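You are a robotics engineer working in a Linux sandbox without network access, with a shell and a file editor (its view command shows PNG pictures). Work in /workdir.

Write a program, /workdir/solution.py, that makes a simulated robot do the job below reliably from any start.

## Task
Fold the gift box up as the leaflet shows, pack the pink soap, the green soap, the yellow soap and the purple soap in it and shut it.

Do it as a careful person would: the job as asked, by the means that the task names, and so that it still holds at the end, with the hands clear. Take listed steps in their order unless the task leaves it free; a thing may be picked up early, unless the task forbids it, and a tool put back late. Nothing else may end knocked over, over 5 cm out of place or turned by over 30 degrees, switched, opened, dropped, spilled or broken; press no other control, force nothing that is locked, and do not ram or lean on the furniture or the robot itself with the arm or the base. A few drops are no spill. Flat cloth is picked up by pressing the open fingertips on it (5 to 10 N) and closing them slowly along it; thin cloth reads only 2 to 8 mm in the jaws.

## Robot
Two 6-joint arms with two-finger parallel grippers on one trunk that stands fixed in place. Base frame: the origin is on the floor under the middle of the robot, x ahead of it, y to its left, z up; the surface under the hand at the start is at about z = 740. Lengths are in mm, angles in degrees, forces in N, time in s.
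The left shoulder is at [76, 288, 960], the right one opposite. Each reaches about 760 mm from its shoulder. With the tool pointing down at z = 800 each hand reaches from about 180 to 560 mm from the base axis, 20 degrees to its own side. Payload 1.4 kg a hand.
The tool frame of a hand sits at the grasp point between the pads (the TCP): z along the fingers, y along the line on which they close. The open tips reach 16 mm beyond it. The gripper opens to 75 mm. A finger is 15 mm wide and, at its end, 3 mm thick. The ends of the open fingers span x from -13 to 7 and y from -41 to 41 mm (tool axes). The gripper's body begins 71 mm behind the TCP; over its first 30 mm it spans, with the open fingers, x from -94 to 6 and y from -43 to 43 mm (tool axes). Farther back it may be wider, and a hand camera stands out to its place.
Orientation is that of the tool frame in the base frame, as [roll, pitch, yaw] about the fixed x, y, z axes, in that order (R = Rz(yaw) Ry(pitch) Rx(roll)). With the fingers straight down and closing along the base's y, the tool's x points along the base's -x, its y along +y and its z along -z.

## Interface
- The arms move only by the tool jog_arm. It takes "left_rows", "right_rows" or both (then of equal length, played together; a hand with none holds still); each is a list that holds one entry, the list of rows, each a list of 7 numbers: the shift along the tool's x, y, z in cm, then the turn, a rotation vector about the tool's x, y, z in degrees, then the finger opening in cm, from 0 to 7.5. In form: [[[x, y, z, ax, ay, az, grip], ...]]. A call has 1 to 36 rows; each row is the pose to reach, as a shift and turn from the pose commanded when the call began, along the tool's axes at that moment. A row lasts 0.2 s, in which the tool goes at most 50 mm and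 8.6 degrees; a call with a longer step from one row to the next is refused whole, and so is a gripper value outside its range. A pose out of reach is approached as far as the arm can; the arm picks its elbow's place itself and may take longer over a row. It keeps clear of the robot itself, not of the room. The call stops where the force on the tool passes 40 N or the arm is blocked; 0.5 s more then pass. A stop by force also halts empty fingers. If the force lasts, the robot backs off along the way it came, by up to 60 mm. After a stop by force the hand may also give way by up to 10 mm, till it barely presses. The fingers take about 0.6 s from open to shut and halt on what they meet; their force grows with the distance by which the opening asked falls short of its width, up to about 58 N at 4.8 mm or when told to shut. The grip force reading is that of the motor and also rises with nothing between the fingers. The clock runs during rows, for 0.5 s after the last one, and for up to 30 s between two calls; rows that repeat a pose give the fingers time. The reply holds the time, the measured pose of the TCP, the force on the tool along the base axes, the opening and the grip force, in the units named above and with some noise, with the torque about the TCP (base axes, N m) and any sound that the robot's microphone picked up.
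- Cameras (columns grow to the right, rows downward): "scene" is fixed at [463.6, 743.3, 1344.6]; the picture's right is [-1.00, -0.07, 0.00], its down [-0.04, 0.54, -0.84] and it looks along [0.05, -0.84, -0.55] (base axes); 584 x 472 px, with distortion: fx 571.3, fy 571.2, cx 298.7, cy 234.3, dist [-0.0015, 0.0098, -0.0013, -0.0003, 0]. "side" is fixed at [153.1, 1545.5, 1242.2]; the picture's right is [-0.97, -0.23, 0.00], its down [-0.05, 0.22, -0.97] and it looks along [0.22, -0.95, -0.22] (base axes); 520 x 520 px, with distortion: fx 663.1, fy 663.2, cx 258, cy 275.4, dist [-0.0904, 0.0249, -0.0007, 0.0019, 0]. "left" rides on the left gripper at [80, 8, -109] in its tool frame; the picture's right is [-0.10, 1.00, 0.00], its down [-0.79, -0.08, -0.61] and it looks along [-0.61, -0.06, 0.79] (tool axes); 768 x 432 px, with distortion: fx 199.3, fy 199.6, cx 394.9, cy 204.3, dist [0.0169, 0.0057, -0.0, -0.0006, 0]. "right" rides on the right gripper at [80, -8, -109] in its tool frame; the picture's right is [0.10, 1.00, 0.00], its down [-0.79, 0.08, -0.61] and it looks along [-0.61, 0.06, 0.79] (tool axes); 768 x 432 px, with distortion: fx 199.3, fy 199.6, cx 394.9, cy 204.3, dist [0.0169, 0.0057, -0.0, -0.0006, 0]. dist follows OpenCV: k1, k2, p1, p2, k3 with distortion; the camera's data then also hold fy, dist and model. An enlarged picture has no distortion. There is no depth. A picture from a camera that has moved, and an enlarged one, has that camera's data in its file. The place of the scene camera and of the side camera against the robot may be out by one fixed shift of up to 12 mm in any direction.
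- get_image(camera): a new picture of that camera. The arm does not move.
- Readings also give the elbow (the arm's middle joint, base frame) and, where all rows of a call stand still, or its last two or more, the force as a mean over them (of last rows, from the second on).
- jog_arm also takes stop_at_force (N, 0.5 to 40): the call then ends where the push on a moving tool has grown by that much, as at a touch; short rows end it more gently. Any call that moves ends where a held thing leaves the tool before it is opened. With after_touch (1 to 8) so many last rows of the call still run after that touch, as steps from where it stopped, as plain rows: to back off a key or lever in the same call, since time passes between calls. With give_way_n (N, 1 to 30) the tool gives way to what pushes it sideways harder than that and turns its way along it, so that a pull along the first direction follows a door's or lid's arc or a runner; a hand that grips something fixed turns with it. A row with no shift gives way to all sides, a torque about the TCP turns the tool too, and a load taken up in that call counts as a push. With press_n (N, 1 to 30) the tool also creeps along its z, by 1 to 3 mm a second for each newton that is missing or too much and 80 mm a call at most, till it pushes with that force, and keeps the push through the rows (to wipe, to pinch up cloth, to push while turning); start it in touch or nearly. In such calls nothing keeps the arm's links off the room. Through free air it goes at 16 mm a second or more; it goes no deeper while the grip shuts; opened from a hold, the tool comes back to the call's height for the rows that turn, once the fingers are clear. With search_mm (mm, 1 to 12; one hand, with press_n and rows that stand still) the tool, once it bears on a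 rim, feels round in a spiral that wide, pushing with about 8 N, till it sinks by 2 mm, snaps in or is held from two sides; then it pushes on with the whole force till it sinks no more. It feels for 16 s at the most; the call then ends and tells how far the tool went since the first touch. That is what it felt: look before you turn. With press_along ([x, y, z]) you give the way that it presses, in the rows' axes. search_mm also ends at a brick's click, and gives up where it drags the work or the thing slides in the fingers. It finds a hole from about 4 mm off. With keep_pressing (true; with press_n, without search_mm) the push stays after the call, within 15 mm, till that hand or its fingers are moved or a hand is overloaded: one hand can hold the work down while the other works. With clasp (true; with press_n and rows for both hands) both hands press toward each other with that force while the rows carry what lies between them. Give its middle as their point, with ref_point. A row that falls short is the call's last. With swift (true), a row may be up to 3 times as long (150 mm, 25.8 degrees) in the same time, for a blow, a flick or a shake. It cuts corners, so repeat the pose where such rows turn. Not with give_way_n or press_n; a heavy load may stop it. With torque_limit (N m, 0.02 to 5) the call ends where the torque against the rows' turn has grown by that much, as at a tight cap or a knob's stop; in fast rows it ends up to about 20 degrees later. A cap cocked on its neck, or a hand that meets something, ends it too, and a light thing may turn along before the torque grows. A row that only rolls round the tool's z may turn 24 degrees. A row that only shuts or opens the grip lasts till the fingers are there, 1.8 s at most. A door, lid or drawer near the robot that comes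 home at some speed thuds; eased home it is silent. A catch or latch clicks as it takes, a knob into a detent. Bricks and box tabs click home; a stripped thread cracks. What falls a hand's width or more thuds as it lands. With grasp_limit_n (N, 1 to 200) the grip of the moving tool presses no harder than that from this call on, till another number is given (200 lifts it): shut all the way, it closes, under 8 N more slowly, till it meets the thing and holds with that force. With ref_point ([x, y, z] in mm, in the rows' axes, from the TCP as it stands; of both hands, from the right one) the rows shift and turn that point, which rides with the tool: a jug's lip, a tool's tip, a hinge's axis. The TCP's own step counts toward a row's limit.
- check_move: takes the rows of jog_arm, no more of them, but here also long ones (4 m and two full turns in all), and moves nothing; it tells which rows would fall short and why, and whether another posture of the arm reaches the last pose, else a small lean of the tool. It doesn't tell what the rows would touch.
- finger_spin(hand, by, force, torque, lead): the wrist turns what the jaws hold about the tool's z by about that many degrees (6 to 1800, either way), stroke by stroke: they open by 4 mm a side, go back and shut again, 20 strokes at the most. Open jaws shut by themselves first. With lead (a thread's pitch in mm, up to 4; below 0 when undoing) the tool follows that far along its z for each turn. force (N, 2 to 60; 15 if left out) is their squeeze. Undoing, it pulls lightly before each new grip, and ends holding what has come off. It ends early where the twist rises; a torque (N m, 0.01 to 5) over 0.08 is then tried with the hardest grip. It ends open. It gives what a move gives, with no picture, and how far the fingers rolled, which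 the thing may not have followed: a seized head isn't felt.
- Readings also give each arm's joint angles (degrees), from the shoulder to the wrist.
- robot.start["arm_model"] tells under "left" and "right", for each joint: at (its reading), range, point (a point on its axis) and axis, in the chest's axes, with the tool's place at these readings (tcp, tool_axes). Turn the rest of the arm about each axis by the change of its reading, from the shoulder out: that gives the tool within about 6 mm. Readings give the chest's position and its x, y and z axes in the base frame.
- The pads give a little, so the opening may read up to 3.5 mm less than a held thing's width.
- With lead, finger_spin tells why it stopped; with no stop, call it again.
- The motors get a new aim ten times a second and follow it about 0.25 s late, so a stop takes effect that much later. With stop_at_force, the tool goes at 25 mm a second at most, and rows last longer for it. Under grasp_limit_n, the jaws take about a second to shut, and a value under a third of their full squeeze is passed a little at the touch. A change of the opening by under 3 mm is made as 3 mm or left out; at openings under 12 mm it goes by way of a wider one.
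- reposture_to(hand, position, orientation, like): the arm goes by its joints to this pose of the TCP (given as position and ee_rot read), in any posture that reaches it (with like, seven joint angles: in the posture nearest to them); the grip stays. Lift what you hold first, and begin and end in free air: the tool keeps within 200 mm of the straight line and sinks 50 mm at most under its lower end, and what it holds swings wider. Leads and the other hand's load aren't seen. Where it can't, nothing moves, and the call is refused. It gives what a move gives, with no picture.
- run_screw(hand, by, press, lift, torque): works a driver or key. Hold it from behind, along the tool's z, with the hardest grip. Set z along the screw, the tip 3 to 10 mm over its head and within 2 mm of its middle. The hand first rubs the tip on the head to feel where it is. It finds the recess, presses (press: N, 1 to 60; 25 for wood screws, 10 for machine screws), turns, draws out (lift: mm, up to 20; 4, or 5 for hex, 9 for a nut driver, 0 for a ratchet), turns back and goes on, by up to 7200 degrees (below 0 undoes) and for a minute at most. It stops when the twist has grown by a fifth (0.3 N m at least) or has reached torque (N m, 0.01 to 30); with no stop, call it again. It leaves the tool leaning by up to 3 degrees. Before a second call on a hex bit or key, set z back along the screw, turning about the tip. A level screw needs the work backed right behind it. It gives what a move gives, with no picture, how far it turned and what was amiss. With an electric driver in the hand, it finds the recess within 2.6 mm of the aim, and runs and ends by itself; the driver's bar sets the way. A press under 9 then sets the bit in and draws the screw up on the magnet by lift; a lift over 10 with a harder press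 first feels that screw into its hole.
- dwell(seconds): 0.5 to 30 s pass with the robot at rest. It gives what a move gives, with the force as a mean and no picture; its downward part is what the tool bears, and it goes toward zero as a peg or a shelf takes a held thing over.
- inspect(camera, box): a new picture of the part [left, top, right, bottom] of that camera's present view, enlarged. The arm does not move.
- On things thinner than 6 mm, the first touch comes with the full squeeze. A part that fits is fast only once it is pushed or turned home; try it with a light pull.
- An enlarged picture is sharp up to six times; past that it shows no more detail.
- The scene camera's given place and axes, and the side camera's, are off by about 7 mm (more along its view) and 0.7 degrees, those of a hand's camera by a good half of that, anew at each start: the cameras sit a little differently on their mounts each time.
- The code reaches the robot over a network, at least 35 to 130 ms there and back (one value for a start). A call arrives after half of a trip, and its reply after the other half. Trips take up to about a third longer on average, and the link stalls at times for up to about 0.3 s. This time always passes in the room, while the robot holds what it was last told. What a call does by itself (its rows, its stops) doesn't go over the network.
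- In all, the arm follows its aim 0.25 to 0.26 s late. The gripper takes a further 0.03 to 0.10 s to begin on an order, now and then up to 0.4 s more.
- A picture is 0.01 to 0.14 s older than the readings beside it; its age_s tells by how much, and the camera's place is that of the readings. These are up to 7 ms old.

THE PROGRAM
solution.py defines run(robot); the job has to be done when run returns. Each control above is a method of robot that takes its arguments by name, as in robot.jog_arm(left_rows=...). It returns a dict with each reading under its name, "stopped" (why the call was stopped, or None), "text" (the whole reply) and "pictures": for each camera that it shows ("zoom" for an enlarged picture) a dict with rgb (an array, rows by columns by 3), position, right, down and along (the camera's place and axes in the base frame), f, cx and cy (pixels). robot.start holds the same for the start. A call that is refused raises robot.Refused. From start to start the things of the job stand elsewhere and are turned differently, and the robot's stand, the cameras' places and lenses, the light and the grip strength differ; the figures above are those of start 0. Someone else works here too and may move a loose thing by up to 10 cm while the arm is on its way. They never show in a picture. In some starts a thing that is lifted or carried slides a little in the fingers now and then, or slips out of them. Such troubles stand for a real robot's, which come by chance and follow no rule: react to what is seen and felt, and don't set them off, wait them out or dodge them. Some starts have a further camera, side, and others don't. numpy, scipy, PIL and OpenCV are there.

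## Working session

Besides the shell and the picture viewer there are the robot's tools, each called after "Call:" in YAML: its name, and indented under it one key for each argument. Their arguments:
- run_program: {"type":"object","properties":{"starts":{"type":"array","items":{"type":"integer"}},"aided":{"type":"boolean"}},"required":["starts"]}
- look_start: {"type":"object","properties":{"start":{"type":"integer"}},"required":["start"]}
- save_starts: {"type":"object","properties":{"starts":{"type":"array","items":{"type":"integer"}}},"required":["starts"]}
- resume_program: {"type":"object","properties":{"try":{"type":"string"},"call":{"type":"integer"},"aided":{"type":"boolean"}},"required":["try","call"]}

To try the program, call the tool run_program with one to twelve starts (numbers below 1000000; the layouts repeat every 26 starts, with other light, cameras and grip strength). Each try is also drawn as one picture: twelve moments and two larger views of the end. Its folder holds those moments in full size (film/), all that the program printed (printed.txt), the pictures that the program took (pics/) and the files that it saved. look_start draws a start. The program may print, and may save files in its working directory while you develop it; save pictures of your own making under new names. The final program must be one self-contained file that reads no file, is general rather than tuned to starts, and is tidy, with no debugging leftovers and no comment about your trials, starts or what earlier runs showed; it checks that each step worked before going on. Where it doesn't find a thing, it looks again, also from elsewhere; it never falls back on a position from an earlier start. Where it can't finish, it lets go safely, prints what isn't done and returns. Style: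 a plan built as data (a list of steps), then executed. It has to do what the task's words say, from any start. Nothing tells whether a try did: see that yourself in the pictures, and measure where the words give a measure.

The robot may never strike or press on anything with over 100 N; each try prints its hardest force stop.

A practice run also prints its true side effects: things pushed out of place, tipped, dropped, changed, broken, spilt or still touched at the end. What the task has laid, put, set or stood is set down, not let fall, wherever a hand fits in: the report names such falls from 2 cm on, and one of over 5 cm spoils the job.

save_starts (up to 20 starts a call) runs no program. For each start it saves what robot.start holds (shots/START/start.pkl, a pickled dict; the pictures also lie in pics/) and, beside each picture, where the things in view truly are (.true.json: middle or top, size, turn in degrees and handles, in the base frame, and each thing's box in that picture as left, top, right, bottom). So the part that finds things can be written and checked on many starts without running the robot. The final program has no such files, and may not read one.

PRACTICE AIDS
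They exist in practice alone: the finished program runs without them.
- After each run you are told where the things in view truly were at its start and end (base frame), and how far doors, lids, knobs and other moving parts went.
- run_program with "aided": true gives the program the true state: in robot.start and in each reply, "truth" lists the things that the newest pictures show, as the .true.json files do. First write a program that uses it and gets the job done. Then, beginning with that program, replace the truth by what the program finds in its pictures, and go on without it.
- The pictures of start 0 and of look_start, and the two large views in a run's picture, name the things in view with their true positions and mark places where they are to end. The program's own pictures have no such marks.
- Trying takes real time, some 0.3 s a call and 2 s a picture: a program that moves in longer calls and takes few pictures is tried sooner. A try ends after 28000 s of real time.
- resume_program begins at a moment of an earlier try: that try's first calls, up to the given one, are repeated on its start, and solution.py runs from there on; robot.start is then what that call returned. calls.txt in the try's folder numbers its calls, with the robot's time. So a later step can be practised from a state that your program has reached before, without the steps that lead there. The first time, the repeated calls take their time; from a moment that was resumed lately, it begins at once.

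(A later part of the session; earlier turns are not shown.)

```bash
cd /workdir && cat src/z_plan.py && cat src/f_work.py
```

```text
# ---------------------------------------------------------------- the plan

# The stages come in this order. A step that comes up again is only done again if its fold has sagged.
PLAN = [
    [Pinch(name, along=0, length=48.2, squeeze=13.5, over=142, rest=74)
     for name in ('left side', 'right side')],
    [Ear(name, over=152, rest=75) for name in ('left front ear', 'right front ear')]
    + [Ear(name, over=165, rest=75) for name in ('left back ear', 'right back ear')],
    [FrontWall()],
    [Roll(), Lock()],
    [Pinch(name, along=180, length=40.3, squeeze=12, over=162, rest=86)
     for name in ('left wing', 'right wing')],
    [Pinch('flap', along=0, length=40.3, squeeze=16.5, over=100, rest=45)],
    [Ear(name, over=160, rest=86) for name in ('left back ear', 'right back ear')],
    [BackWall()],
    [Pack('pink', (-40, -17)), Pack('green', (-16, 23)),
     Pack('yellow', (16, -17)), Pack('purple', (40, 23))],
    [BackWall(), Shut()],
]
MOST_SETBACKS = 6


def attempt(work, step, choice):
    """Bring the hands up to the box, make sure that it still lies so, and do the step."""
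    planned = work.box
    hands = [Hand(work, arm, way) for arm, way in choice]
    work.park(*(work.arms if len(hands) == 2 else [work.other(hands[0].arm)]))
    step.fetch(work, *hands)
    [dev.log('  way', hand.arm.name, [d for d in hand.way.detail if np.isscalar(d)], 'cost', float(hand.way.cost), 'rating', rating(work, hand.arm, hand.way, work.box.pose[None])) for hand in hands]  #D
    goals = {hand.arm: hand.way.aims[0].placed(*hand.frame) for hand in hands}
    for arm in work.lower_first(goals):
        if arm in goals:
            work.travel(arm, goals[arm])
    if not work.look(moving_on=False) or work.box.distance(planned) > 20:
        raise Setback('the box is not where it was')
    hands = [Hand(work, arm, way) for arm, way in choice]
    for hand in hands:
        hand.follow(hand.way.aims[0])
        work.settle(hand.arm)
    step.act(work, *hands)
    work.tries[step] += 1
    if len(hands) == 2:
        work.park(*work.arms)
    step.check(work)


def next_move(work, steps, later):
    """One of the steps and how to do it, or else a slide toward a place where one can be done."""
    if steps[0].in_turn:
        steps, later = steps[:1], steps[1:] + later
    for step in steps:
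        step.prepare(work)
        least = DOABLE + 2 * min(work.setbacks[step], 2)
        if choice := best_ways(work, step, work.box.pose, least):
            return step, choice
    for step in later:
        step.prepare(work)
    turning = max(work.box.angles['left side'], work.box.angles['right side']) > 55
    for least in (GOOD, FAIR, DOABLE + 0.3):
        if leg := first_leg(work, steps, later, Slide(turning), least):
            arm, way, poses = leg
            return Slide(turning, poses), [(arm, way)]
    for step in steps:
        if choice := best_ways(work, step, work.box.pose, 0.5):
            return step, choice
    raise Setback('there is no good place for the box')


def complete(work, stage, next_stage=()):
    """Work at a stage until the pictures show all its steps done."""
    for _ in range(15 * len(stage)):
        steps = [step for step in stage if not step.done(work)]
        if not steps:
            return
        step = steps[0]
        if work.tries[step] >= step.most_tries or work.setbacks[step] >= MOST_SETBACKS:
            break
        try:
            step, choice = next_move(work, steps, [step for step in next_stage if not step.done(work)])
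            dev.step(work, step)  #D
            attempt(work, step, choice)
        except Setback:
            import sys; dev.log('SETBACK', sys.exc_info()[1])  #D
            work.setbacks[step if step in stage else steps[0]] += 1
            work.withdraw()
            step.check(work)
    raise Stuck(f'it did not work to {step}')


def run(robot):
    dev.take(robot.start.get('truth'))  #D
    work, left = Workplace(robot), list(PLAN)
    try:
        work.get_ready()
        while left:
            dev.mark(work, len(PLAN) - len(left))  #D
            complete(work, *left[:2])
            left.pop(0)
    except Exception as trouble:
        import traceback; dev.log('STUCK', trouble, traceback.format_exc())  #D
        undone = [str(step) for stage in left for step in stage if not (work.box and step.done(work))]
        print(f'Stopped: {trouble}. Not done:', ', '.join(dict.fromkeys(undone)))
    work.withdraw()


# ---------------------------------------------------------------- looking and getting about

FLAT = dict.fromkeys(NAMES, 0.0)
ROUGH, CALIBRATED = (12, 3.0), (1.5, 0.2)  # the slack of a hand's camera
PARKING = [vec(out, *reach, lean, roll) for out in (-60, -40, -22)  # joint angles
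           for reach in ((10, 92, 68), (-14, 118, 66)) for lean in (90, 115)
           for roll in range(-90, 91, 45)]


class Sighting:
    """Where a hand's camera was seen to be against the blank, and what the joints read."""

    def __init__(self, arm, view, pose, information):
        self.arm, self.joints = arm, arm.joints
        self.eye, self.axes, self.pose = view.eye, view.axes, pose
        spread = np.linalg.inv(information + np.eye(6) / 100) + np.diag([0.4] * 3 + [0.01] * 3)
        self.whiten = np.linalg.inv(np.linalg.cholesky(spread))

    def miss(self, pose):
        """By how many standard deviations the arm's model misses it if the blank lies so."""
        eye, axes = self.arm.true_camera(self.joints)
        (origin, turn), (seen_origin, seen_turn) = placement(pose), placement(self.pose)
        back = seen_turn @ turn.T
        return self.whiten @ np.r_[seen_origin + back @ (eye - origin) - self.eye,
                                   rotation_vector(back @ axes @ self.axes.T)]


class Workplace(Body):
    """The robot, with what it knows of the box and the table."""

    def __init__(self, robot):
        super().__init__(robot)
        pictures = robot.start['pictures']
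        self.lenses = {name: {**picture, 'rgb': picture['rgb'][..., :0]}
                       for name, picture in pictures.items()}
        self.scene, self.scene_slack = camera_pose(pictures['scene']), (7, 0.7)
        self.hand_slack = ROUGH
        self.box = self.table = None
        self.soaps = {}  # where the top of each soap was last seen
        self.packed = {}  # where in the box frame those lie that are within its walls
        self.borrowed = {}  # from where an arm has taken the soap that it holds
        self.parked = set()
        self.tries, self.setbacks = Counter(), Counter()

    def camera(self, arm=None, aim=None):
        """The scene camera, or an arm's camera as it stands or would stand at an aim."""
        if not arm:
            return Camera(self.lenses['scene'], *self.scene)
        joints = arm.joints_at(aim)[0] if aim else arm.joints
        return Camera(self.lenses[arm.name], *arm.true_camera(joints))

    def view(self, arm=None, points=None):
        """A picture from an arm's or the scene camera, framing some points if it sees them."""
        camera = self.camera(arm)
        balls = np.vstack([each.balls(each.actual().but(gap=each.gap)) for each in self.arms])
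        low, high = ZERO[:2], camera.size
        if points is not None:
            pixels = camera.pixels(points[camera.sees(points, balls)])
            if len(pixels) < 0.08 * len(points):
                return None
            margin = 15 + 0.12 * np.ptp(pixels, axis=0).max()
            low, high = np.maximum(pixels.min(0) - margin, 0), np.minimum(pixels.max(0) + margin, high)
        reply = self.robot.inspect(camera=arm.name if arm else 'scene',
                                   box=[int(edge) for edge in (*low, *high)])
        picture = reply['pictures']['zoom']
        if arm:
            view = View(picture, *arm.true_camera(arm.joints_behind(picture)), balls, self.hand_slack)
        else:
            view = View(picture, *self.scene, balls, self.scene_slack)
        dev.view(self, view, arm, picture, balls)  #D
        return view

    def views(self, points=None):
        return [view for arm in (None, *self.arms) if (view := self.view(arm, points))]

    def clearance(self, arm, aim):
        """How far an arm at an aim stays from the other, its limits, the box and all around."""
        other, balls = self.other(arm), arm.balls(aim, PADDING)
        gaps = [apart(balls, other.balls(other.aim, PADDING)) - 8, 8 * (arm.spare(aim) + 2)]
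        if self.table:
            gaps.append(self.table.clearance(balls[:, :3], balls[:, 3]).min())
            gaps.append(apart(balls, np.pad(self.box.points(), ((0, 0), (0, 1)))))
        return min(gaps)

    def travel(self, arm, goal):
        """Take a hand over to a goal, as clear of everything as its ends allow, and gently down."""
        def clearance(way):
            halves = [start.toward(end, 0.5) for start, end in zip(way[:-2], way[1:-1])]
            return min(self.clearance(arm, aim) for aim in way[:-1] + halves)

        options = []
        for height in (60, 85, 120, 160, 210, 260):
            way = arm.arc(goal, height)
            options.append((clearance(way), way))
            if options[-1][0] > 20:
                break
        room, way = max(options, key=lambda option: option[0])
        if room < min(0, self.clearance(arm, arm.aim), self.clearance(arm, goal)) - 6:
            raise Setback(f'the {arm.name} hand has no free way')
        self.parked.discard(arm.name)
        parts = np.linspace(0, 1, 2 + int(norm(way[-2].point - goal.point) / 14))
        self.move({arm: way[:-1] + [way[-2].toward(goal, part) for part in parts]}, step=40, turn=7.5)

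    def lower_first(self, goals):
        """The arms by the room that they have above them, at their goals or where they are."""
        def headroom(arm):
            own, others = (goals.get(each, each.aim) for each in (arm, self.other(arm)))
            return apart(arm.balls(own.shifted(80 * UP)), self.other(arm).balls(others))

        return sorted(self.arms, key=headroom)

    def park(self, *arms):
        """Put arms aside where they hide least from the scene camera and see most themselves."""
        points = self.box.points() if self.box else MAP[45:75:4, 90:150:4].reshape(-1, 3)

        def merit(arm, aim):
            balls = arm.balls(aim)
            return (2 * self.camera().sees(points, balls).mean()
                    + self.camera(arm, aim).sees(points, balls).mean()
                    + min(self.clearance(arm, aim), 40) / 10)

        for arm in self.lower_first({})[::-1]:
            if arm in arms and arm.name not in self.parked:
                self.travel(arm, max(map(arm.aim_at, PARKING), key=lambda aim: merit(arm, aim)))
                self.parked.add(arm.name)

    def withdraw(self):
        """Let go of whatever the hands touch and put the arms aside, as far as that goes."""
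        for arm in self.arms:
            with suppress(Setback):
                self.put_back(arm)
            with suppress(Setback):
                if self.table and arm.name not in self.parked:
                    self.let_go(arm, min(75, arm.gap + 25))
        for arm in self.arms * 2:
            with suppress(Setback):
                self.park(arm)

    def viewpoints(self, arm, points, count, seed=0):
        """Unlike poses from which a hand's camera sees the points well, in a short round."""
        poses = []
        for values in np.random.default_rng(seed).uniform(
                [280, -250, 805, 0, 0, 0], [580, 450, 920, 360, 35, 360], (2000, 6)):
            aim = Aim(values[:3], leaning(*values[3:]), 75)
            if arm.spare(aim) > 8 and self.clearance(arm, aim) > 35:
                camera = self.camera(arm, aim)
                seen = camera.sees(points, arm.balls(aim)).mean()
                poses.append((seen - norm(camera.eye - points.mean(0)) / 700, arm.joints_at(aim)[0]))
        poses = [joints for _, joints in sorted(poses, key=lambda pose: -pose[0])[:6 * count]]
        chosen = [arm.joints]
        for _ in range(min(count, len(poses))):
            distances = norm((np.array(poses)[:, None] - chosen) * [2, 1.5, 1.5, 1.5, 1.5, 0.5])
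            chosen.append(poses.pop(distances.min(1).argmax()))
        here, aims = chosen.pop(0), []
        while chosen:
            here = chosen.pop(abs(np.array(chosen) - here).max(1).argmin())
            aims.append(arm.aim_at(here))
        return aims

    def look_from_elsewhere(self, points, seed):
        arm = min(self.arms, key=lambda arm: norm(arm.base - points.mean(0)))
        self.park(self.other(arm))
        for aim in self.viewpoints(arm, points, 1, seed):
            self.travel(arm, aim)

    def look(self, *loose, moving_on=True):
        """Bring the box's model up to date; loose lists the folds that it may now have.

        If the pictures leave doubt, the hands make room and look from other sides.
        """
        for attempt in range(6):
            views = self.views(self.box.points() if attempt < 3 else None)
            box, lead = tracked(self.box, views, loose)
            if lead < 0 and attempt > 1:
                box, lead = tracked(searched(self.box.angles, views)[0], views, loose)
            sure = lead > max(3, 9 - 2 * attempt)
            dev.looked(self, box, sure, views, loose)  #D
            if sure or not moving_on:
                self.box = box
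                return sure
            if len(self.parked) < 2 and not attempt:
                self.park(*self.arms)
            else:
                self.look_from_elsewhere(self.box.points(), attempt)
        raise Stuck('the box cannot be made out')

    def spot_soaps(self, middle, reach):
        """Note the soaps that show round a place, as the nearest camera sees them."""
        found = {}
        for view in sorted(self.views(square(middle, reach, 10).reshape(-1, 3)),
                           key=lambda view: -norm(view.eye[:2] - middle[:2])):
            found.update(soaps_in(view, middle, reach))
        origin, axes = placement(self.box.pose)
        for colour, top in found.items():
            self.soaps[colour], self.packed[colour] = top, ((top - origin) @ axes)[:2]
            if (abs(self.packed[colour] - [0, 2]) > [83, 54]).any():
                del self.packed[colour]
        dev.spotted(self, found)  #D
        return found

    def find_soap(self, colour):
        """Look for a soap where it is likely to be, then all over the table, then from elsewhere."""
        tiles = MAP[25:125:25, 25:175:25].reshape(-1, 3)
        tiles = tiles[self.table.footing(tiles) > -60]
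        in_box = placement(self.box.pose)[0]

        def likely():
            others = [top for name, top in self.soaps.items() if name not in self.packed]
            return self.soaps.get(colour, np.mean(others or [in_box], axis=0))

        for attempt, target in enumerate([None, None, None, in_box, *tiles[::2]]):
            place = likely()
            squares = [(place, 55), *((tile, 110) for tile in tiles[norm(tiles - place).argsort()])]
            if any(colour in self.spot_soaps(*each) for each in squares):
                return
            if len(self.parked) < 2 and not attempt:
                self.park(*self.arms)
            else:
                target = likely() if target is None else target
                self.look_from_elsewhere(square(target, 70, 10).reshape(-1, 3), attempt)
        raise Stuck(f'the {colour} soap is nowhere to be seen')

    def holds_soap(self, arm):
        return arm.name in self.borrowed and abs(arm.gap - 2 * SOAP_RADIUS) < 7

    def take_up(self, arm, aim):
        self.borrowed[arm.name] = aim
        arm.aim = aim
        self.move({arm: [aim] * 6}, grasp_limit_n=14)
        dev.soap('gripped', self, arm)  #D
        self.move({arm: [arm.lifted(aim, 65)]})
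        if not self.holds_soap(arm):
            raise Setback('there is no soap between the fingers')

    def set_down(self, arm, aim, leeway=np.inf):
        self.move({arm: [aim.shifted(UP * 12)]})
        self.move({arm: [aim] * 2}, step=5)
        dev.soap('lowered', self, arm)  #D
        if arm.actual(TIP).point[2] > aim.point[2] + leeway:
            raise Setback('something is under the soap')
        del self.borrowed[arm.name]
        self.move({arm: [aim.but(gap=RELEASING)] * 2}, grasp_limit_n=200)
        self.move({arm: [arm.lifted(arm.aim, 85)]})

    def put_back(self, arm):
        """Set a soap that is still in the hand down where it came from."""
        if self.holds_soap(arm):
            aim = self.borrowed[arm.name]
            arm.aim = arm.aim.but(point=arm.actual(TIP).point, at=TIP, gap=HOLDING)
            self.travel(arm, arm.lifted(aim, 60))
            self.set_down(arm, aim)
        self.borrowed.pop(arm.name, None)

    def survey(self):
        """Find the flat blank and chart the table around it."""
        views = self.views()
        box, _ = refined(searched(FLAT, views)[0], views, COARSE)
        due, shown = support(box, views)
        if shown.sum() < max(100, 0.5 * due.sum()):
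            self.parked.clear()
            self.park(*self.arms)
            raise Setback('the blank is not in sight')
        self.box, self.table = box, Table(views, box)

    def sightings(self, arm, views):
        """Look at the blank from many sides; each view gives the camera's place against it."""
        found = []
        for aim in self.viewpoints(arm, self.box.points(), 12):
            try:
                self.travel(arm, aim)
            except Setback:
                continue
            view = self.view(arm)
            swivel(view, self.box)
            box, information = refined(self.box, [view], COARSE)
            due, shown = support(box, [view])
            if shown.sum() > max(80, 0.65 * due.sum()):
                found.append(Sighting(arm, view, box.pose, information))
                views.append(view)
        self.park(arm)
        if len(found) < 6:
            raise Setback(f'the {arm.name} camera saw the blank too seldom')
        return found

    def calibrate(self):
        """Find the errors of both arms and of the scene camera from pictures of the blank."""
        def misses(values):
            for arm, errors in zip(self.arms, values[3:].reshape(2, 4, 6)):
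                arm.offset, arm.sag, arm.mount, arm.foot = USUAL_ERRORS + ERROR_SPREAD * errors
            pose = self.box.pose + values[:3]
            return np.r_[values[3:], np.ravel([sighting.miss(pose) for sighting in found])]

        self.survey()
        self.park(*self.arms)
        views = []
        found = self.sightings(self.arms[0], views) + self.sightings(self.arms[1], views)
        values = least_squares(misses, np.zeros(51), loss='soft_l1', f_scale=2).x
        good = norm(misses(values)[48:].reshape(-1, 6)) < 6
        dev.log('calibrated', self.box.pose + values[:3] - dev.truth_pose(), len(found), np.sort(norm(misses(values)[48:].reshape(-1, 6)))[[len(found) // 2, -3, -2, -1]], 'worst', abs(values[3:]).max(), abs(values[3:]).argmax())  #D
        found = list(itertools.compress(found, good))
        values = least_squares(misses, values).x
        misses(values)
        for arm in self.arms:
            arm.aim = arm.actual()
        if np.count_nonzero(~good) > 2:
            raise Setback('the blank has moved meanwhile')
        self.box, self.hand_slack = Box(self.box.pose + values[:3], FLAT), CALIBRATED
        for view, sighting in zip(itertools.compress(views, good), found):
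            view.eye, view.axes = sighting.arm.true_camera(sighting.joints)
        self.calibrate_scene()
        self.table = Table([*itertools.compress(views, good), *self.views()], self.box)

    def get_ready(self):
        for _ in range(3):
            with suppress(Setback):
                return self.calibrate()
        raise Stuck('the blank cannot be made out')

    def calibrate_scene(self):
        view = self.view(None, self.box.points())
        if view:
            refined(self.box, [view], COARSE, pose_slack=0.01)
            due, shown = support(self.box, [view])
            dev.log('scene', view.eye - self.scene[0], due.sum(), shown.sum())  #D
            if shown.sum() > max(150, 0.6 * due.sum()):
                self.scene, self.scene_slack = (view.eye, view.axes), (1.0, 0.05)
```

```bash
cd /workdir && cat src/h_folding.py
```

```text
# ---------------------------------------------------------------- the steps of the folding

# Points on the outside of two closed fingers, from their end; the first four are its corners.
NIB = np.array([(x, side * (2.5 + 0.18 * back), -back) for back in range(0, 48, 3)
                for side in (-1, 1) for x in (-6 - 0.85 * back, 6)])
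TILTS = list(itertools.product((90, 270), range(-30, 31, 10)))  # (closing, tilt) for leaning()


def sign_of(name):
    return 1 if name.startswith('right') else -1


def curl_of(box):
    return box.angles['wall top'] + box.angles['inner wall']


def is_rolled(box):
    return box.angles['front wall'] > 80 and curl_of(box) > 160


def contact(angles, name, place, axes):
    """With closed fingers ending by a place on a panel, the point of them that touches it."""
    nib = NIB @ axes.T @ panel_frame(angles, name)[0]
    on_panel = panel_at(nib + vec(*place, 0)) == INDEX[name]
    on_panel[:4] = True
    return nib[on_panel][nib[on_panel, 2].argmax()]


def touching(angles, name, place, axes, push=0.0, off=0.0):
    """Closed fingers that push on the outside of a panel, or keep so far off it."""
    turn, origin = panel_frame(angles, name)
    depth = CARD / 2 + off + contact(angles, name, place, axes)[2]
    return Aim(origin + turn @ vec(*place, -depth), axes, force=push * turn[:, 2])


def standing(point, axes, push=0.0):
    """Closed fingers that press down on a level spot."""
    return Aim(point - UP * (NIB[:4] @ axes[2]).min(), axes, force=-UP * push)


def above(aim, height):
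    return aim.unloaded().shifted(UP * height)


def front_grip(x, closing, tilt):
    """Fingers shut on the rolled front wall."""
    return Aim(vec(x, -58.3, 22), leaning(0, 0, closing, tilt))


def side_grip(side, along, tilt, flip, angle=88.0):
    """Fingers shut on a side that stands at an angle, as deep as the ears let their slanted edges."""
    axes, origin = panel_frame({side: angle}, side)
    c, s = cos_sin(tilt)
    aim = Aim(ZERO, tool_axes(axes @ vec(-sign_of(side) * c, s, 0), axes[:, 2])).flipped(flip)
    toward = -np.sign(aim.axes[1, 0])
    out = max(112, 136 - (50 - toward * along) * np.tan(np.radians(49 + toward * tilt)))
    return aim.shifted(origin + axes @ vec(out * sign_of(side), along, 0))


def side_ways(box, side, places=(0,), tilts=(0, -15, 15, -30, 30), more=lambda grip: []):
    ways = []
    for detail in itertools.product([side], places, tilts, (False, True)):
        grip, upright = side_grip(*detail, box.angles[side]).but(gap=35), side_grip(*detail)
        cost = 0.1 * abs(detail[2] - tilts[0]) + 0.25 * (upright.point[2] - 27)
        ways.append(Way(cost, [grip.drawn_back(45), grip, *more(upright)], detail))
    return ways


def take_side(work, hand):
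    """Grip a side and stand it upright."""
    hand.grasp(side_grip(*hand.way.detail, work.box.angles[hand.way.detail[0]]))
    grip = side_grip(*hand.way.detail)
    hand.follow(grip)
    if hand.arm.gap > 7:
        raise Setback('the side is not between the fingers')
    return grip


class Step:
    """A step of the plan.

    done() tells whether it still needs doing. options() lists how it could be done, each
    as the ways of one hand, or of a hand before and a hand behind the box. act() does it
    with the hands at the first aims of their ways, and leaves them clear of the box.
    loose has lists of the folds that the box may have afterwards, whether it works or not.
    """
    loose = ()
    most_tries = 5
    in_turn = False  # whether the later steps of its stage have to wait for it

    def prepare(self, work):
        """Find out what options() needs to know."""

    def fetch(self, work, *hands):
        """Take up what the hands are to bring to the box."""

    def check(self, work):
        """See what has come of a try."""
        work.look(*self.loose)


@dataclass(frozen=True, eq=False)
class Slide(Step):
    """Slide the box through some poses, by a side if one stands and else by pressing on it."""
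    turning: bool
    poses: np.ndarray = None

    def options(self, work):
        if self.turning:
            return [([way for side in ('left side', 'right side') if work.box.angles[side] > 55
                      for way in side_ways(work.box, side)],)]
        tips = [standing(vec(0, along, CARD), leaning(toward, 15, closing), 8)
                for along in (25,) for toward in range(0, 360, 90) for closing in range(0, 360, 90)]
        return [([Way(0, [above(tip, 30), tip], (tip,)) for tip in tips],)]

    def act(self, work, hand):
        shifts = np.unwrap(self.poses - self.poses[0], period=360, axis=0)
        shifts[1:-1] = (shifts[:-2] + shifts[1:-1] + shifts[2:]) / 3
        poses = work.box.pose + shifts
        if self.turning:
            grip = take_side(work, hand)
            way = [grip.placed(*placement(pose)) for pose in poses]
        else:
            tip, = hand.way.detail
            hand.press(tip)
            way = []
            for pose, heading in zip(poses, np.gradient(poses, axis=0)):
                aim = tip.placed(*placement(pose))
                way.append(aim.but(force=aim.force + 4.4 * heading / norm(heading)))
        work.move({hand.arm: way})
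        work.box = Box(poses[-1], work.box.angles)
        hand.let_go(30 if self.turning else 0)


@dataclass(frozen=True)
class Pinch(Step):
    """Crease a panel that hangs on one which lies on the table.

    One fingertip pins the lying panel while the other pushes the edge in and up. Card
    springs back, so this takes several strokes; the last folds it as far as `over`.
    """
    name: str
    along: float
    length: float
    squeeze: float
    over: float
    rest: float
    most_tries = 10

    def __str__(self):
        return f'fold the {self.name} up'

    @property
    def loose(self):
        return [any_angle(self.name)]

    def done(self, work):
        return work.box.angles[self.name] >= self.rest

    def aim(self, flip, inset, lean, gap, press=0.0, outer=0.0, told=None, inward=0.0):
        """The inner tip on the card, inset from the crease, and the outer raised by the lean."""
        _, crease, axis, _ = PANELS[self.name]
        out = np.cross(UP, axis)
        c, s = cos_sin(lean)
        return Aim(crease + Y * self.along - out * inset + UP * CARD,
                   tool_axes(out * s - UP * c, out * c + UP * s), told or gap, TIP - Y * gap / 2,
                   -UP * (press + outer) - out * inward,
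                   np.cross(out * gap, -UP * outer) / 1000).flipped(flip)

    def stance(self, angle):
        """How far out and how high the panel's edge is, and where the inner tip goes."""
        c, s = cos_sin(angle)
        out = max(self.length * c, 0) + CARD / 2 * s
        return out, self.length * s, min(69 - out, self.length + 16)

    def forces(self, effort=1.0):
        """Squeeze, press on the inner tip and push toward it."""
        squeeze = self.squeeze * effort
        return squeeze, 10 + 1.08 * squeeze, 0.36 * squeeze

    def folding(self, flip, inset, angle):
        """The outer tip on the face of the panel, which is folded over to an angle."""
        _, press, inward = self.forces()
        c, s = cos_sin(angle)
        radius = min(28, 0.45 * inset + 3)
        x, z = inset + radius * c + CARD / 2 * s, radius * s - CARD / 2 * (1 + c)
        gap = np.hypot(x, z)
        return self.aim(flip, inset, np.degrees(np.arctan2(z, x)), gap, 0.8 * press,
                        told=gap - 2, inward=inward / 2)

    def options(self, work):
        _, height, inset = self.stance(work.box.angles[self.name])
        _, press, inward = self.forces()
        ways = []
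        for flip in (False, True):
            aims = [self.aim(flip, inset, lean, 75, press, inward=inward) for lean in (-2, 22)]
            last = self.folding(flip, max(inset, self.stance(55)[2]), 125)
            ways.append(Way(0, [above(aims[0], height + 15), *aims, last], (flip,)))
        return [(ways,)]

    def act(self, work, hand):
        def aim(*values, **more):
            return self.aim(*hand.way.detail, inset, *values, **more)

        def spanning(lean):
            c, s = cos_sin(lean)
            gap = inset * c + np.sqrt(max(0, self.length ** 2 - (height + inset * s + CARD / 2) ** 2))
            return aim(lean, gap, press, told=gap - 15, inward=inward)

        before = work.box.angles[self.name]
        out, height, inset = self.stance(before)
        squeeze, press, inward = self.forces((1, 1.15, 0.9, 1.3)[work.setbacks[self] % 4])
        hand.press(aim(-2, 75, 9, 9))
        dev.note('down', hand)  #D
        hand.tie(aim(-2, 75), turn=True)
        if before < 40:
            hand.follow(aim(-2, 75, press, 3), *[aim(-2, 72, press, 3, 60, inward)] * 3,
                        grasp_limit_n=squeeze + 2)
            dev.note('squeezed', hand, (self.name,))  #D
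            gap = min(75, hand.arm.gap + 1.5)
            inset = gap - out
            hand.tie(aim(-2, gap))
            hand.follow(*map(spanning, np.linspace(0, 22, 12)), grasp_limit_n=squeeze)
            if before > 14:
                gap = (inset + 4) / cos_sin(22)[0]
                hand.follow(aim(22, gap, press, told=gap - 2, inward=inward), step=4)
        else:
            upright = aim(8, inset + 8, 0.8 * press, told=inset + 6, inward=inward / 2)
            over = [self.folding(*hand.way.detail, inset, angle)
                    for angle in np.linspace(min(115, self.over), self.over, 5)]
            hand.follow(upright, *over, grasp_limit_n=16, step=6)
        work.wait(3)
        dev.note('held', hand, (self.name,))  #D
        hand.tie(aim(21, hand.arm.gap))
        hand.follow(aim(21, 75, 0.6 * press), grasp_limit_n=200, step=4)
        hand.tie(aim(21, 75))
        hand.follow(aim(21, 75), above(aim(10, 75), 65), step=25)


@dataclass(frozen=True)
class Ear(Step):
    """Sweep an ear in as far as `over` with closed fingers while the other hand holds the box.

    That bends a free side out, so the fingers then push it upright again.
    """
    name: str
    over: float
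    rest: float

    def __str__(self):
        return f'fold the {self.name} in'

    @property
    def side(self):
        return PANELS[self.name][0]

    @property
    def loose(self):
        return [any_angle(self.name)]

    @property
    def end(self):
        return -1 if 'front' in self.name else 1

    def done(self, work):
        return work.box.angles[self.name] >= self.rest and work.box.angles[self.side] >= 72

    def spot(self, box, angle):
        """The folds at which the ear is met at an angle, and the place on it to push."""
        side = np.interp(angle, [0, 10, 90, 150, 165], [box.angles[self.side], 84, 82, 76, 71])
        place = (sign_of(self.name) * np.interp(angle, [30, 120], [104, 114]),
                 self.end * np.interp(angle, [0, 70], [110 - 2 * self.end, 100]))
        return {self.name: angle, self.side: 87 if is_rolled(box) else side}, self.name, place

    def sweep(self, box, axes, count):
        begin = box.angles[self.name]
        aims = [touching(*self.spot(box, angle), axes) for angle in np.linspace(begin, self.over, count)]
        near = touching(*self.spot(box, begin), axes, off=10)
        return [above(near, 50), near, *aims]

    def nudge(self, box, axes):
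        upright = touching({self.side: 94}, self.side, (124 * sign_of(self.name), 25 * self.end), axes, 3)
        near = upright.unloaded().shifted(vec(42 * sign_of(self.name), 0, -5))
        return [] if is_rolled(box) else [near, upright]

    def leverage(self, box, axes, angle):
        """How much a push tips the side over for what it folds the ear."""
        angles, name, place = self.spot(box, angle)
        angles[self.side] = 87 if angle < 90 else angles[self.side]
        x, y = abs(contact(angles, name, place, axes)[:2] + place)
        return (x - 86.5) / (y - 58)

    def options(self, work):
        box, sweeps = work.box, []
        for toward, lean, closing in itertools.product(range(0, 360, 45), (12, 24), range(0, 360, 45)):
            axes = leaning(toward, lean, closing)
            early, later, last = (self.leverage(box, axes, angle) for angle in (5, 25, self.over))
            cost = 8 * last + 0.1 * lean + (0 if is_rolled(box) else 25 * max(early, later))
            sweeps.append((cost, axes))
        least = min(cost for cost, _ in sweeps)
        sweeps = [Way(cost - least, self.sweep(box, axes, 3) + self.nudge(box, axes), (axes,))
                  for cost, axes in sweeps if cost < least + 9]
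        return [(sweeps, self.holds(box))[::-self.end]]

    def holds(self, box):
        """The ways to pin the far end of the blank, or to grip the front wall once it is rolled."""
        if is_rolled(box):
            grips = [front_grip(-50 * sign_of(self.name), *detail) for detail in TILTS]
            return [Way(0.1 * abs(tilt), [grip.but(gap=35).drawn_back(50), grip], (grip,))
                    for grip, (_, tilt) in zip(grips, TILTS)]
        ways = []
        for off, lean, closing in itertools.product((-40, 0, 40), (10, 25), range(0, 360, 45)):
            pin = standing(vec(0, -128 * self.end, CARD), leaning(off - 90 * self.end, lean, closing), 20)
            ways.append(Way(0.03 * abs(off), [above(pin, 30), pin], (pin,)))
        return ways

    def act(self, work, *hands):
        sweeper, holder = hands[::-self.end]
        (axes,), (hold,) = sweeper.way.detail, holder.way.detail
        (holder.grasp if is_rolled(work.box) else holder.press)(hold)
        if work.box.angles[self.name] < self.rest + 4:
            aims = self.sweep(work.box, axes, 14)
            sweeper.follow(*aims[:2], step=15)
            sweeper.follow(*aims[2:4], step=5)
            sweeper.follow(*aims[4:])
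            work.wait(3)
            dev.note('swept', sweeper, (self.name, self.side))  #D
            back = [touching(*self.spot(work.box, angle), axes) for angle in np.linspace(self.over, 80, 8)]
            sweeper.follow(*back, above(back[-1], 50))
            work.box = work.box.bent({self.name: 0.66 * (self.over - 25)})
        if nudge := self.nudge(work.box, axes):
            near, upright = nudge
            sweeper.follow(above(near, 30), near)
            sweeper.follow(upright, upright, step=6)
            dev.note('nudged', sweeper, (self.name, self.side))  #D
            sweeper.follow(near, above(near, 30))
            work.box = work.box.bent({self.side: 79.0})
        holder.let_go(holder.way.aims[0].gap)


def roll_folds(wall, curl):
    top = min(max(curl / 2, curl - 11), 90)
    return {'front wall': wall, 'wall top': top, 'inner wall': curl - top}


def raising(x, closing, tilt, wall, off=0.0):
    """Closed fingers that push the front wall up to an angle by the far end of its card."""
    axes = leaning(-90, np.interp(wall, [20, 60], [40, 30]), closing, tilt)
    push = 0 if off else np.interp(wall, [70, 80, 91], [2.5, 3, 5.5])
    return touching(roll_folds(wall, 4 if off else 22), 'inner wall', (x, -144), axes, push, off)
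< truncated lines 353-389 >
...    Aim(vec(x, -149, 14), low, force=Y + UP)]

    def options(self, work):
        def aims(*detail):
            low = self.under(*detail)[0]
            return [above(low, 40), low, raising(*detail, 50), raising(*detail, 91)]

        return front_options(work.box, aims, (15, 45), 38)

    def act(self, work, lifter, holder):
        detail = lifter.way.detail
        under = self.under(*detail)
        grip = take_side(work, holder)
        holder.follow(above(grip, 38))
        lifter.follow(*under[:2])
        lifter.follow_with(holder, [grip, grip.but(force=-20 * UP)], under[2], step=8)
        dev.note('under', lifter, ROLLED)  #D
        lifter.follow(*(raising(*detail, wall) for wall in range(21, 92, 10)), step=8)
        work.wait(2)
        dev.note('up', lifter, ROLLED)  #D
        back = [raising(*detail, wall, off) for wall, off in ((80, 1), (65, 1), (48, 8))]
        lifter.follow(*back, back[-1].shifted(-25 * Y))
        holder.let_go()
        work.box = work.box.bent({'front wall': 50.0, 'wall top': 2.0, 'inner wall': 2.0})


@dataclass(frozen=True)
class Roll(Step):
    """Roll the end of the front wall in over the ears, while the other hand holds a side.

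    At the end the roll is squeezed and the hand rocked toward the lid, which drags the
    inner wall down and its tabs into their slots.
    """
    loose = FrontWall.loose

    def __str__(self):
        return 'roll the front wall over the ears'

    def done(self, work):
        hopeful = work.clicks or work.tries[Lock()] < work.tries[self]
        return hopeful and is_rolled(work.box)

    def righting(self, box, x, closing, tilt):
        """The aims that stand the wall upright and bring its end level, by how curled that is."""
        wall = min(box.angles['front wall'], 70)
        if curl_of(box) < 70:
            near = raising(x, closing, tilt, wall, 12)
            pushes = [raising(x, closing, tilt, wall + (91 - wall) * part) for part in np.linspace(0, 1, 5)]
            pushes[:2] = [aim.but(force=aim.force * part) for aim, part in zip(pushes, (0.2, 0.6))]
            curling = self.curling(x, closing, tilt)[:3]
            return [aim.but(gap=curling[0].gap, at=curling[0].at)
                    for aim in (near.shifted(-12 * Y), near, *pushes)] + curling
        low = np.clip(48 * cos_sin(wall)[1] - 6, 8, 30)
        return [Aim(vec(x, y, z), leaning(-90, lean, closing, tilt), gap,
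                    TIP - Y * cos_sin(closing)[1] * gap / 2, push * Y)
                for y, z, lean, gap, push in (
                    (-122, low + 45, 38, 75, 0), (-122, low, 38, 75, 0), (-104, low, 38, 75, 0),
                    (-88, 30, 38, 75, 2), (-75, 37, 38, 75, 3), (-63, 41, 38, 75, 5),
                    (-63, 41, 38, 45, 5), (-63, 37, 25, 42, 5))]

    def curling(self, x, closing, tilt):
        """The aims that roll the card in with the inner finger, while the outer backs the wall."""
        aims = []
        for curl, lean, spare, push in ((40, 30, 15, 7), (65, 28, 15, 7), (90, 25, 18, 7), (105, 20, 6, 7),
                                        (120, 15, 0, 7), (135, 10, -3, 7), (150, 5, -3, 0)):
            turn, origin = panel_frame(roll_folds(90, curl), 'inner wall')
            point = origin + turn @ vec(x, np.interp(curl, [40, 90], [-143, -146]), -CARD / 2)
            gap = 45 if curl < 80 else (point[1] + 63) / cos_sin(lean)[0]
            tip = TIP + Y * cos_sin(closing)[1] * (gap + max(0, spare)) / 2
            aims.append(Aim(point, leaning(-90, lean, closing, tilt), gap + spare, tip,
                            push * (turn[:, 2] if curl <= 100 else -UP)))
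        return aims

    @staticmethod
    def squeezing(x, closing, tilt, lean, press=0.0, torque=0.0):
        """The roll between the fingers, with the hand rocked toward the lid."""
        return Aim(vec(x, -58.3 - 0.18 * lean, 28), leaning(90, lean, closing, tilt),
                   force=-UP * press, torque=-X * torque)

    def options(self, work):
        def aims(*detail):
            first = self.righting(work.box, *detail)
            return [*first[:2], first[-4], first[-3], first[-1], self.curling(*detail)[5],
                    self.squeezing(*detail, 9, 16, 1.5)]

        return front_options(work.box, aims, (0, -25), 0)

    def act(self, work, roller, holder):
        holder.follow(take_side(work, holder).but(force=-20 * UP))
        roller.follow(*self.righting(work.box, *roller.way.detail), step=8)
        dev.tab('90', roller)  #D
        if norm(roller.arm.actual().point - roller.arm.aim.point) > 22:
            raise Setback('the finger has slipped off the card')
        with suppress(Slip):
            roller.follow(*self.curling(*roller.way.detail)[3:], step=4, grasp_limit_n=25)
        dev.tab('curled', roller)  #D
        shut = False
        for _ in range(6):
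            shut = self.squeeze(roller, 0 if shut else 8) and self.rock(work, roller)
            if work.clicks >= 2:
                break
        roller.follow(above(self.squeezing(*roller.way.detail, 0).but(gap=28), 45), grasp_limit_n=200)
        dev.tab('out', roller)  #D
        holder.let_go()
        work.box = work.box.bent({'front wall': 90.0, 'wall top': 80.0, 'inner wall': 99.0})

    def squeeze(self, hand, lean):
        """Shut the roll, with an upward pull that lifts its tabs over the base. Tells if it shut."""
        aims = [self.squeezing(*hand.way.detail, lean * part, -2).shifted(-4 * UP)
                for part in (1, 0.5, 0, 0, 0)]
        with suppress(Slip):
            hand.follow(aims[0].unloaded().but(gap=26).shifted(Y * lean / 2), step=4)
        with suppress(Slip):
            hand.follow(*aims[1:], grasp_limit_n=200)
        dev.tab('shut', hand)  #D
        if not 6 < hand.arm.gap < 30:
            raise Setback('the roll is not between the fingers')
        return hand.arm.gap < 12

    def rock(self, work, hand):
        """Rock the squeezed roll toward the lid; then open the fingers and stand them upright."""
        def squeezing(*values):
            return self.squeezing(*hand.way.detail, *values)

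        frame = hand.frame
        hand.tie(squeezing(0))
        hand.follow(squeezing(0, 16))
        torque = 0.3 + 0.062 * np.clip(TABLE + RIM - hand.arm.actual().point[2], 12, 30)
        for lean in (6, 9, 12):
            rocked = squeezing(lean, 16, torque)
            hand.follow(rocked, rocked, turn=2)
            dev.tab('rocked %d' % lean, hand)  #D
            if work.clicks >= 2:
                break
        hand.follow(rocked.but(force=ZERO))
        hand.follow(*[rocked.but(force=ZERO, torque=rocked.torque * part, gap=28) for part in (1, 0.7, 0)])
        dev.tab('opened', hand)  #D
        hand.frame = frame
        hand.follow(squeezing(0).but(gap=28))
        return True


@dataclass(frozen=True)
class Lock(Step):
    """Press the roll home; both of its tabs must have clicked into their slots."""
    loose = Roll.loose

    def __str__(self):
        return 'click the tabs into their slots'

    def done(self, work):
        wanted = 2 if work.tries[self] < 3 else 1
        return work.tries[self] and work.clicks >= wanted and Roll().done(work)

    def options(self, work):
        x = (0, 45, -45)[work.tries[self] % 3] if work.clicks else 0
        tips = [standing(vec(x, -57, RIM), leaning(toward, lean, closing), 26)
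                for closing in (0, 180) for toward, lean in ((90, 5), (0, 10), (180, 10), (-90, 10))]
        return [([Way(0, [above(tip, 25), tip], (tip,)) for tip in tips],)] if Roll().done(work) else []

    def act(self, work, hand):
        tip, = hand.way.detail
        hand.press(tip)
        work.wait(1)
        dev.tab('pressed', hand)  #D
        hand.let_go(0)
        work.box = work.box.bent({'wall top': 88.0, 'inner wall': 91.0})


@dataclass(frozen=True)
class BackWall(Step):
    """Raise the back wall.

    The hand in front tips the box by its front wall, so that the other can get a
    fingertip under the lid, and then holds it down.
    """
    loose = [[{'back wall': wall, 'lid': lid}
              for wall in np.arange(1, 62, 6.0) for lid in np.arange(1, 62, 6.0)]]
    in_turn = True

    def __str__(self):
        return 'raise the back wall'

    def done(self, work):
        return work.box.angles['back wall'] > 30

    @staticmethod
    def grips(closing, tilt):
        """The front wall held as the box lies, and with the box tipped forward."""
        grip = front_grip(0, closing, tilt)
        pivot, turn = -63 * Y, rot(14 * X)
        return grip, grip.placed(pivot - turn @ pivot + 3 * UP, turn)

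    @staticmethod
    def strokes(box, closing, tilt):
        """The aims that go under the lid, and those that raise it, ever nearer to its crease."""
        low = leaning(90, 40, closing, tilt)
        under = [Aim(vec(0, 250, 10), low), Aim(vec(0, 206, 10), low),
                 Aim(vec(0, 203, 16), low, force=UP - Y)]
        up = []
        for wall in np.linspace(14, 86, 7):
            lid = min(9 + wall / 12 + 1.3 * box.angles['lid'], 75)
            out, push = (np.interp(wall + lid, [23, 50, 79, 102], values)
                         for values in ([92, 80, 42, 26], [1.5, 2, 2.5, 3.5]))
            up.append(touching({'back wall': wall, 'lid': lid}, 'lid', (0, 109.6 + out), low, push))
        return under, up

    def options(self, work):
        holds, lifts = [], []
        for detail in TILTS:
            (grip, tipped), (under, up) = self.grips(*detail), self.strokes(work.box, *detail)
            aims = [grip.but(gap=35).drawn_back(50), grip.but(force=-10 * UP), tipped]
            holds.append(Way(0.2 * abs(detail[1]), aims, detail))
            aims = [above(under[0], 70).shifted(25 * Y), up[3], under[0], up[-1]]
            lifts.append(Way(0.2 * abs(detail[1]), aims, detail))
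        return [(holds, lifts)]

    def act(self, work, holder, lifter):
        grip, tipped = self.grips(*holder.way.detail)
        under, up = self.strokes(work.box, *lifter.way.detail)
        holder.grasp(grip)
        holder.follow(tipped)
        lifter.follow(under[0].shifted(25 * Y), *under[:2])
        lifter.follow_with(holder, [grip, grip.but(force=-10 * UP)], under[2], step=8)
        lifter.follow(*up, step=8)
        work.wait(3)
        dev.note('up', lifter, LIDDED)  #D
        lifter.follow(up[-2].unloaded(), up[-3].unloaded(), up[-3].unloaded().shifted(90 * Y), step=10)
        holder.let_go()
        work.box = work.box.bent({'back wall': 45.0, 'lid': 10.0})


class Shut(Step):
    """Bring the lid over, tuck its flap in behind the front wall and press it home.

    The hand in front first holds the box and then pushes on the flap. The hand behind
    ends with both fingertips on the lid, the rear one holding the box down.
    """
    loose = [[{'back wall': wall, 'lid': lid, 'flap': 86.0 if wall + lid > 160 else 62.0}
              for wall in np.arange(8, 91, 10.0) for lid in np.arange(4, 95, 8.0)]]
    WALL, SPAN = 87, 62.0

    def __str__(self):
        return 'shut the lid'

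    def done(self, work):
        return work.box.angles['back wall'] + work.box.angles['lid'] > 175

    def raised(self, slope):
        return {'back wall': self.WALL, 'lid': 180 - self.WALL - slope}

    def tucking(self, closing, tilt):
        """The aim that holds the box, and those that push the flap in as the lid sinks."""
        axes = leaning(-90, 45, closing, tilt)
        pushes = [touching({**self.raised(slope), 'flap': flap}, 'flap', (0, 222.6 + out), axes, push, off)
                  for slope, flap, out, push, off in (
                      (28, 57, 26, 0, 12), (28, 60, 26, 0.5, 0), (28, 80, 26, 3, 0),
                      (27, 103, 27, 5.5, 0), (21, 101, 25, 5.8, 0), (14, 99, 21, 6.5, 0))]
        return Aim(vec(0, -58, RIM + 1), axes, force=2 * Y - 12 * UP), pushes

    def astride(self, closing, tilt, slope, pull, press, push):
        """Both tips on the lid: the rear one pulls and presses, the other pushes on the lid."""
        turn, origin = panel_frame(self.raised(slope), 'lid')
        tip = TIP + Y * cos_sin(closing)[1] * (self.SPAN / 2 + 1.2)
        return Aim(origin + turn @ vec(0, 118.2, -CARD / 2), leaning(90, slope, closing, tilt),
                   self.SPAN, tip, turn[:, 2] * push - Y * pull - UP * press,
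                   np.cross(turn[:, 1] * (self.SPAN + 2.4), turn[:, 2] * push) / 1000)

    def swinging(self, box, closing, tilt):
        """The aims that swing the lid over the box with one tip, and set the other on it."""
        aims = []
        for wall, lid, lean, push, off in (
                (min(45, box.angles['back wall']), 8, 60, 0, 15), (55, 14, 56, 1, 0),
                (70, 24, 48, 1.7, 0), (82, 36, 40, 2, 0), (87, 50, 32, 2.3, 0), (87, 64, 26, 2.5, 0)):
            turn, origin = panel_frame({'back wall': wall, 'lid': lid}, 'lid')
            tip = TIP - Y * cos_sin(closing)[1] * (self.SPAN / 2 + 1.2)
            aims.append(Aim(origin + turn @ vec(0, 120.6 + self.SPAN, -CARD / 2 - off),
                            leaning(90, lean, closing, tilt), self.SPAN, tip, push * turn[:, 2]))
        return [aims[0].shifted(30 * Y), *aims,
                self.astride(closing, tilt, 28, 0, 3, 2), self.astride(closing, tilt, 28, 0, 9, 1)]

    def options(self, work):
        tucks, swings = [], []
        for detail in TILTS:
            (hold, pushes), aims = self.tucking(*detail), self.swinging(work.box, *detail)
            tucks.append(Way(0.2 * abs(detail[1]), [above(hold, 25), hold, pushes[0], pushes[3]], detail))
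            aims = [*aims[:2], aims[4], aims[-1], self.astride(*detail, 0, 0, 4, 7)]
            if abs(detail[1]) <= 10:
                swings.append(Way(0.5 * abs(detail[1]), aims, detail))
        return [(tucks, swings)]

    def act(self, work, tucker, closer):
        def astride(*values):
            return self.astride(*closer.way.detail, *values)

        hold, pushes = self.tucking(*tucker.way.detail)
        tucker.press(hold)
        closer.follow(*self.swinging(work.box, *closer.way.detail), step=8)
        dev.note('swung', closer, LIDDED)  #D
        tucker.follow(hold.unloaded(), hold.unloaded().shifted(vec(0, -35, 2)),
                      pushes[0].shifted(vec(0, -25, -5)), pushes[0])
        for push, slope in zip(pushes[1:], (28, 28, 27, 21, 14)):
            tucker.follow_with(closer, [astride(slope, 0.6 * push.force[1], 9, 1.5)], push, step=5)
            dev.note('push', tucker, LIDDED)  #D
        away = [pushes[-1].unloaded().shifted(shift) for shift in (vec(0, -4, 1), vec(0, -50, 30))]
        tucker.follow_with(closer, [astride(13, 0, 9, 3)] * 2, *away, step=8)
        dev.note('out', closer, LIDDED)  #D
        closer.follow(astride(6, 0, 6, 5), astride(0, 0, 4, 7), step=4, turn=2)
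        work.wait(3)
        dev.note('home', closer, LIDDED)  #D
        closer.let_go(self.SPAN)
        work.box = work.box.bent({'back wall': 88.0, 'lid': 92.0, 'flap': 86.0})
```

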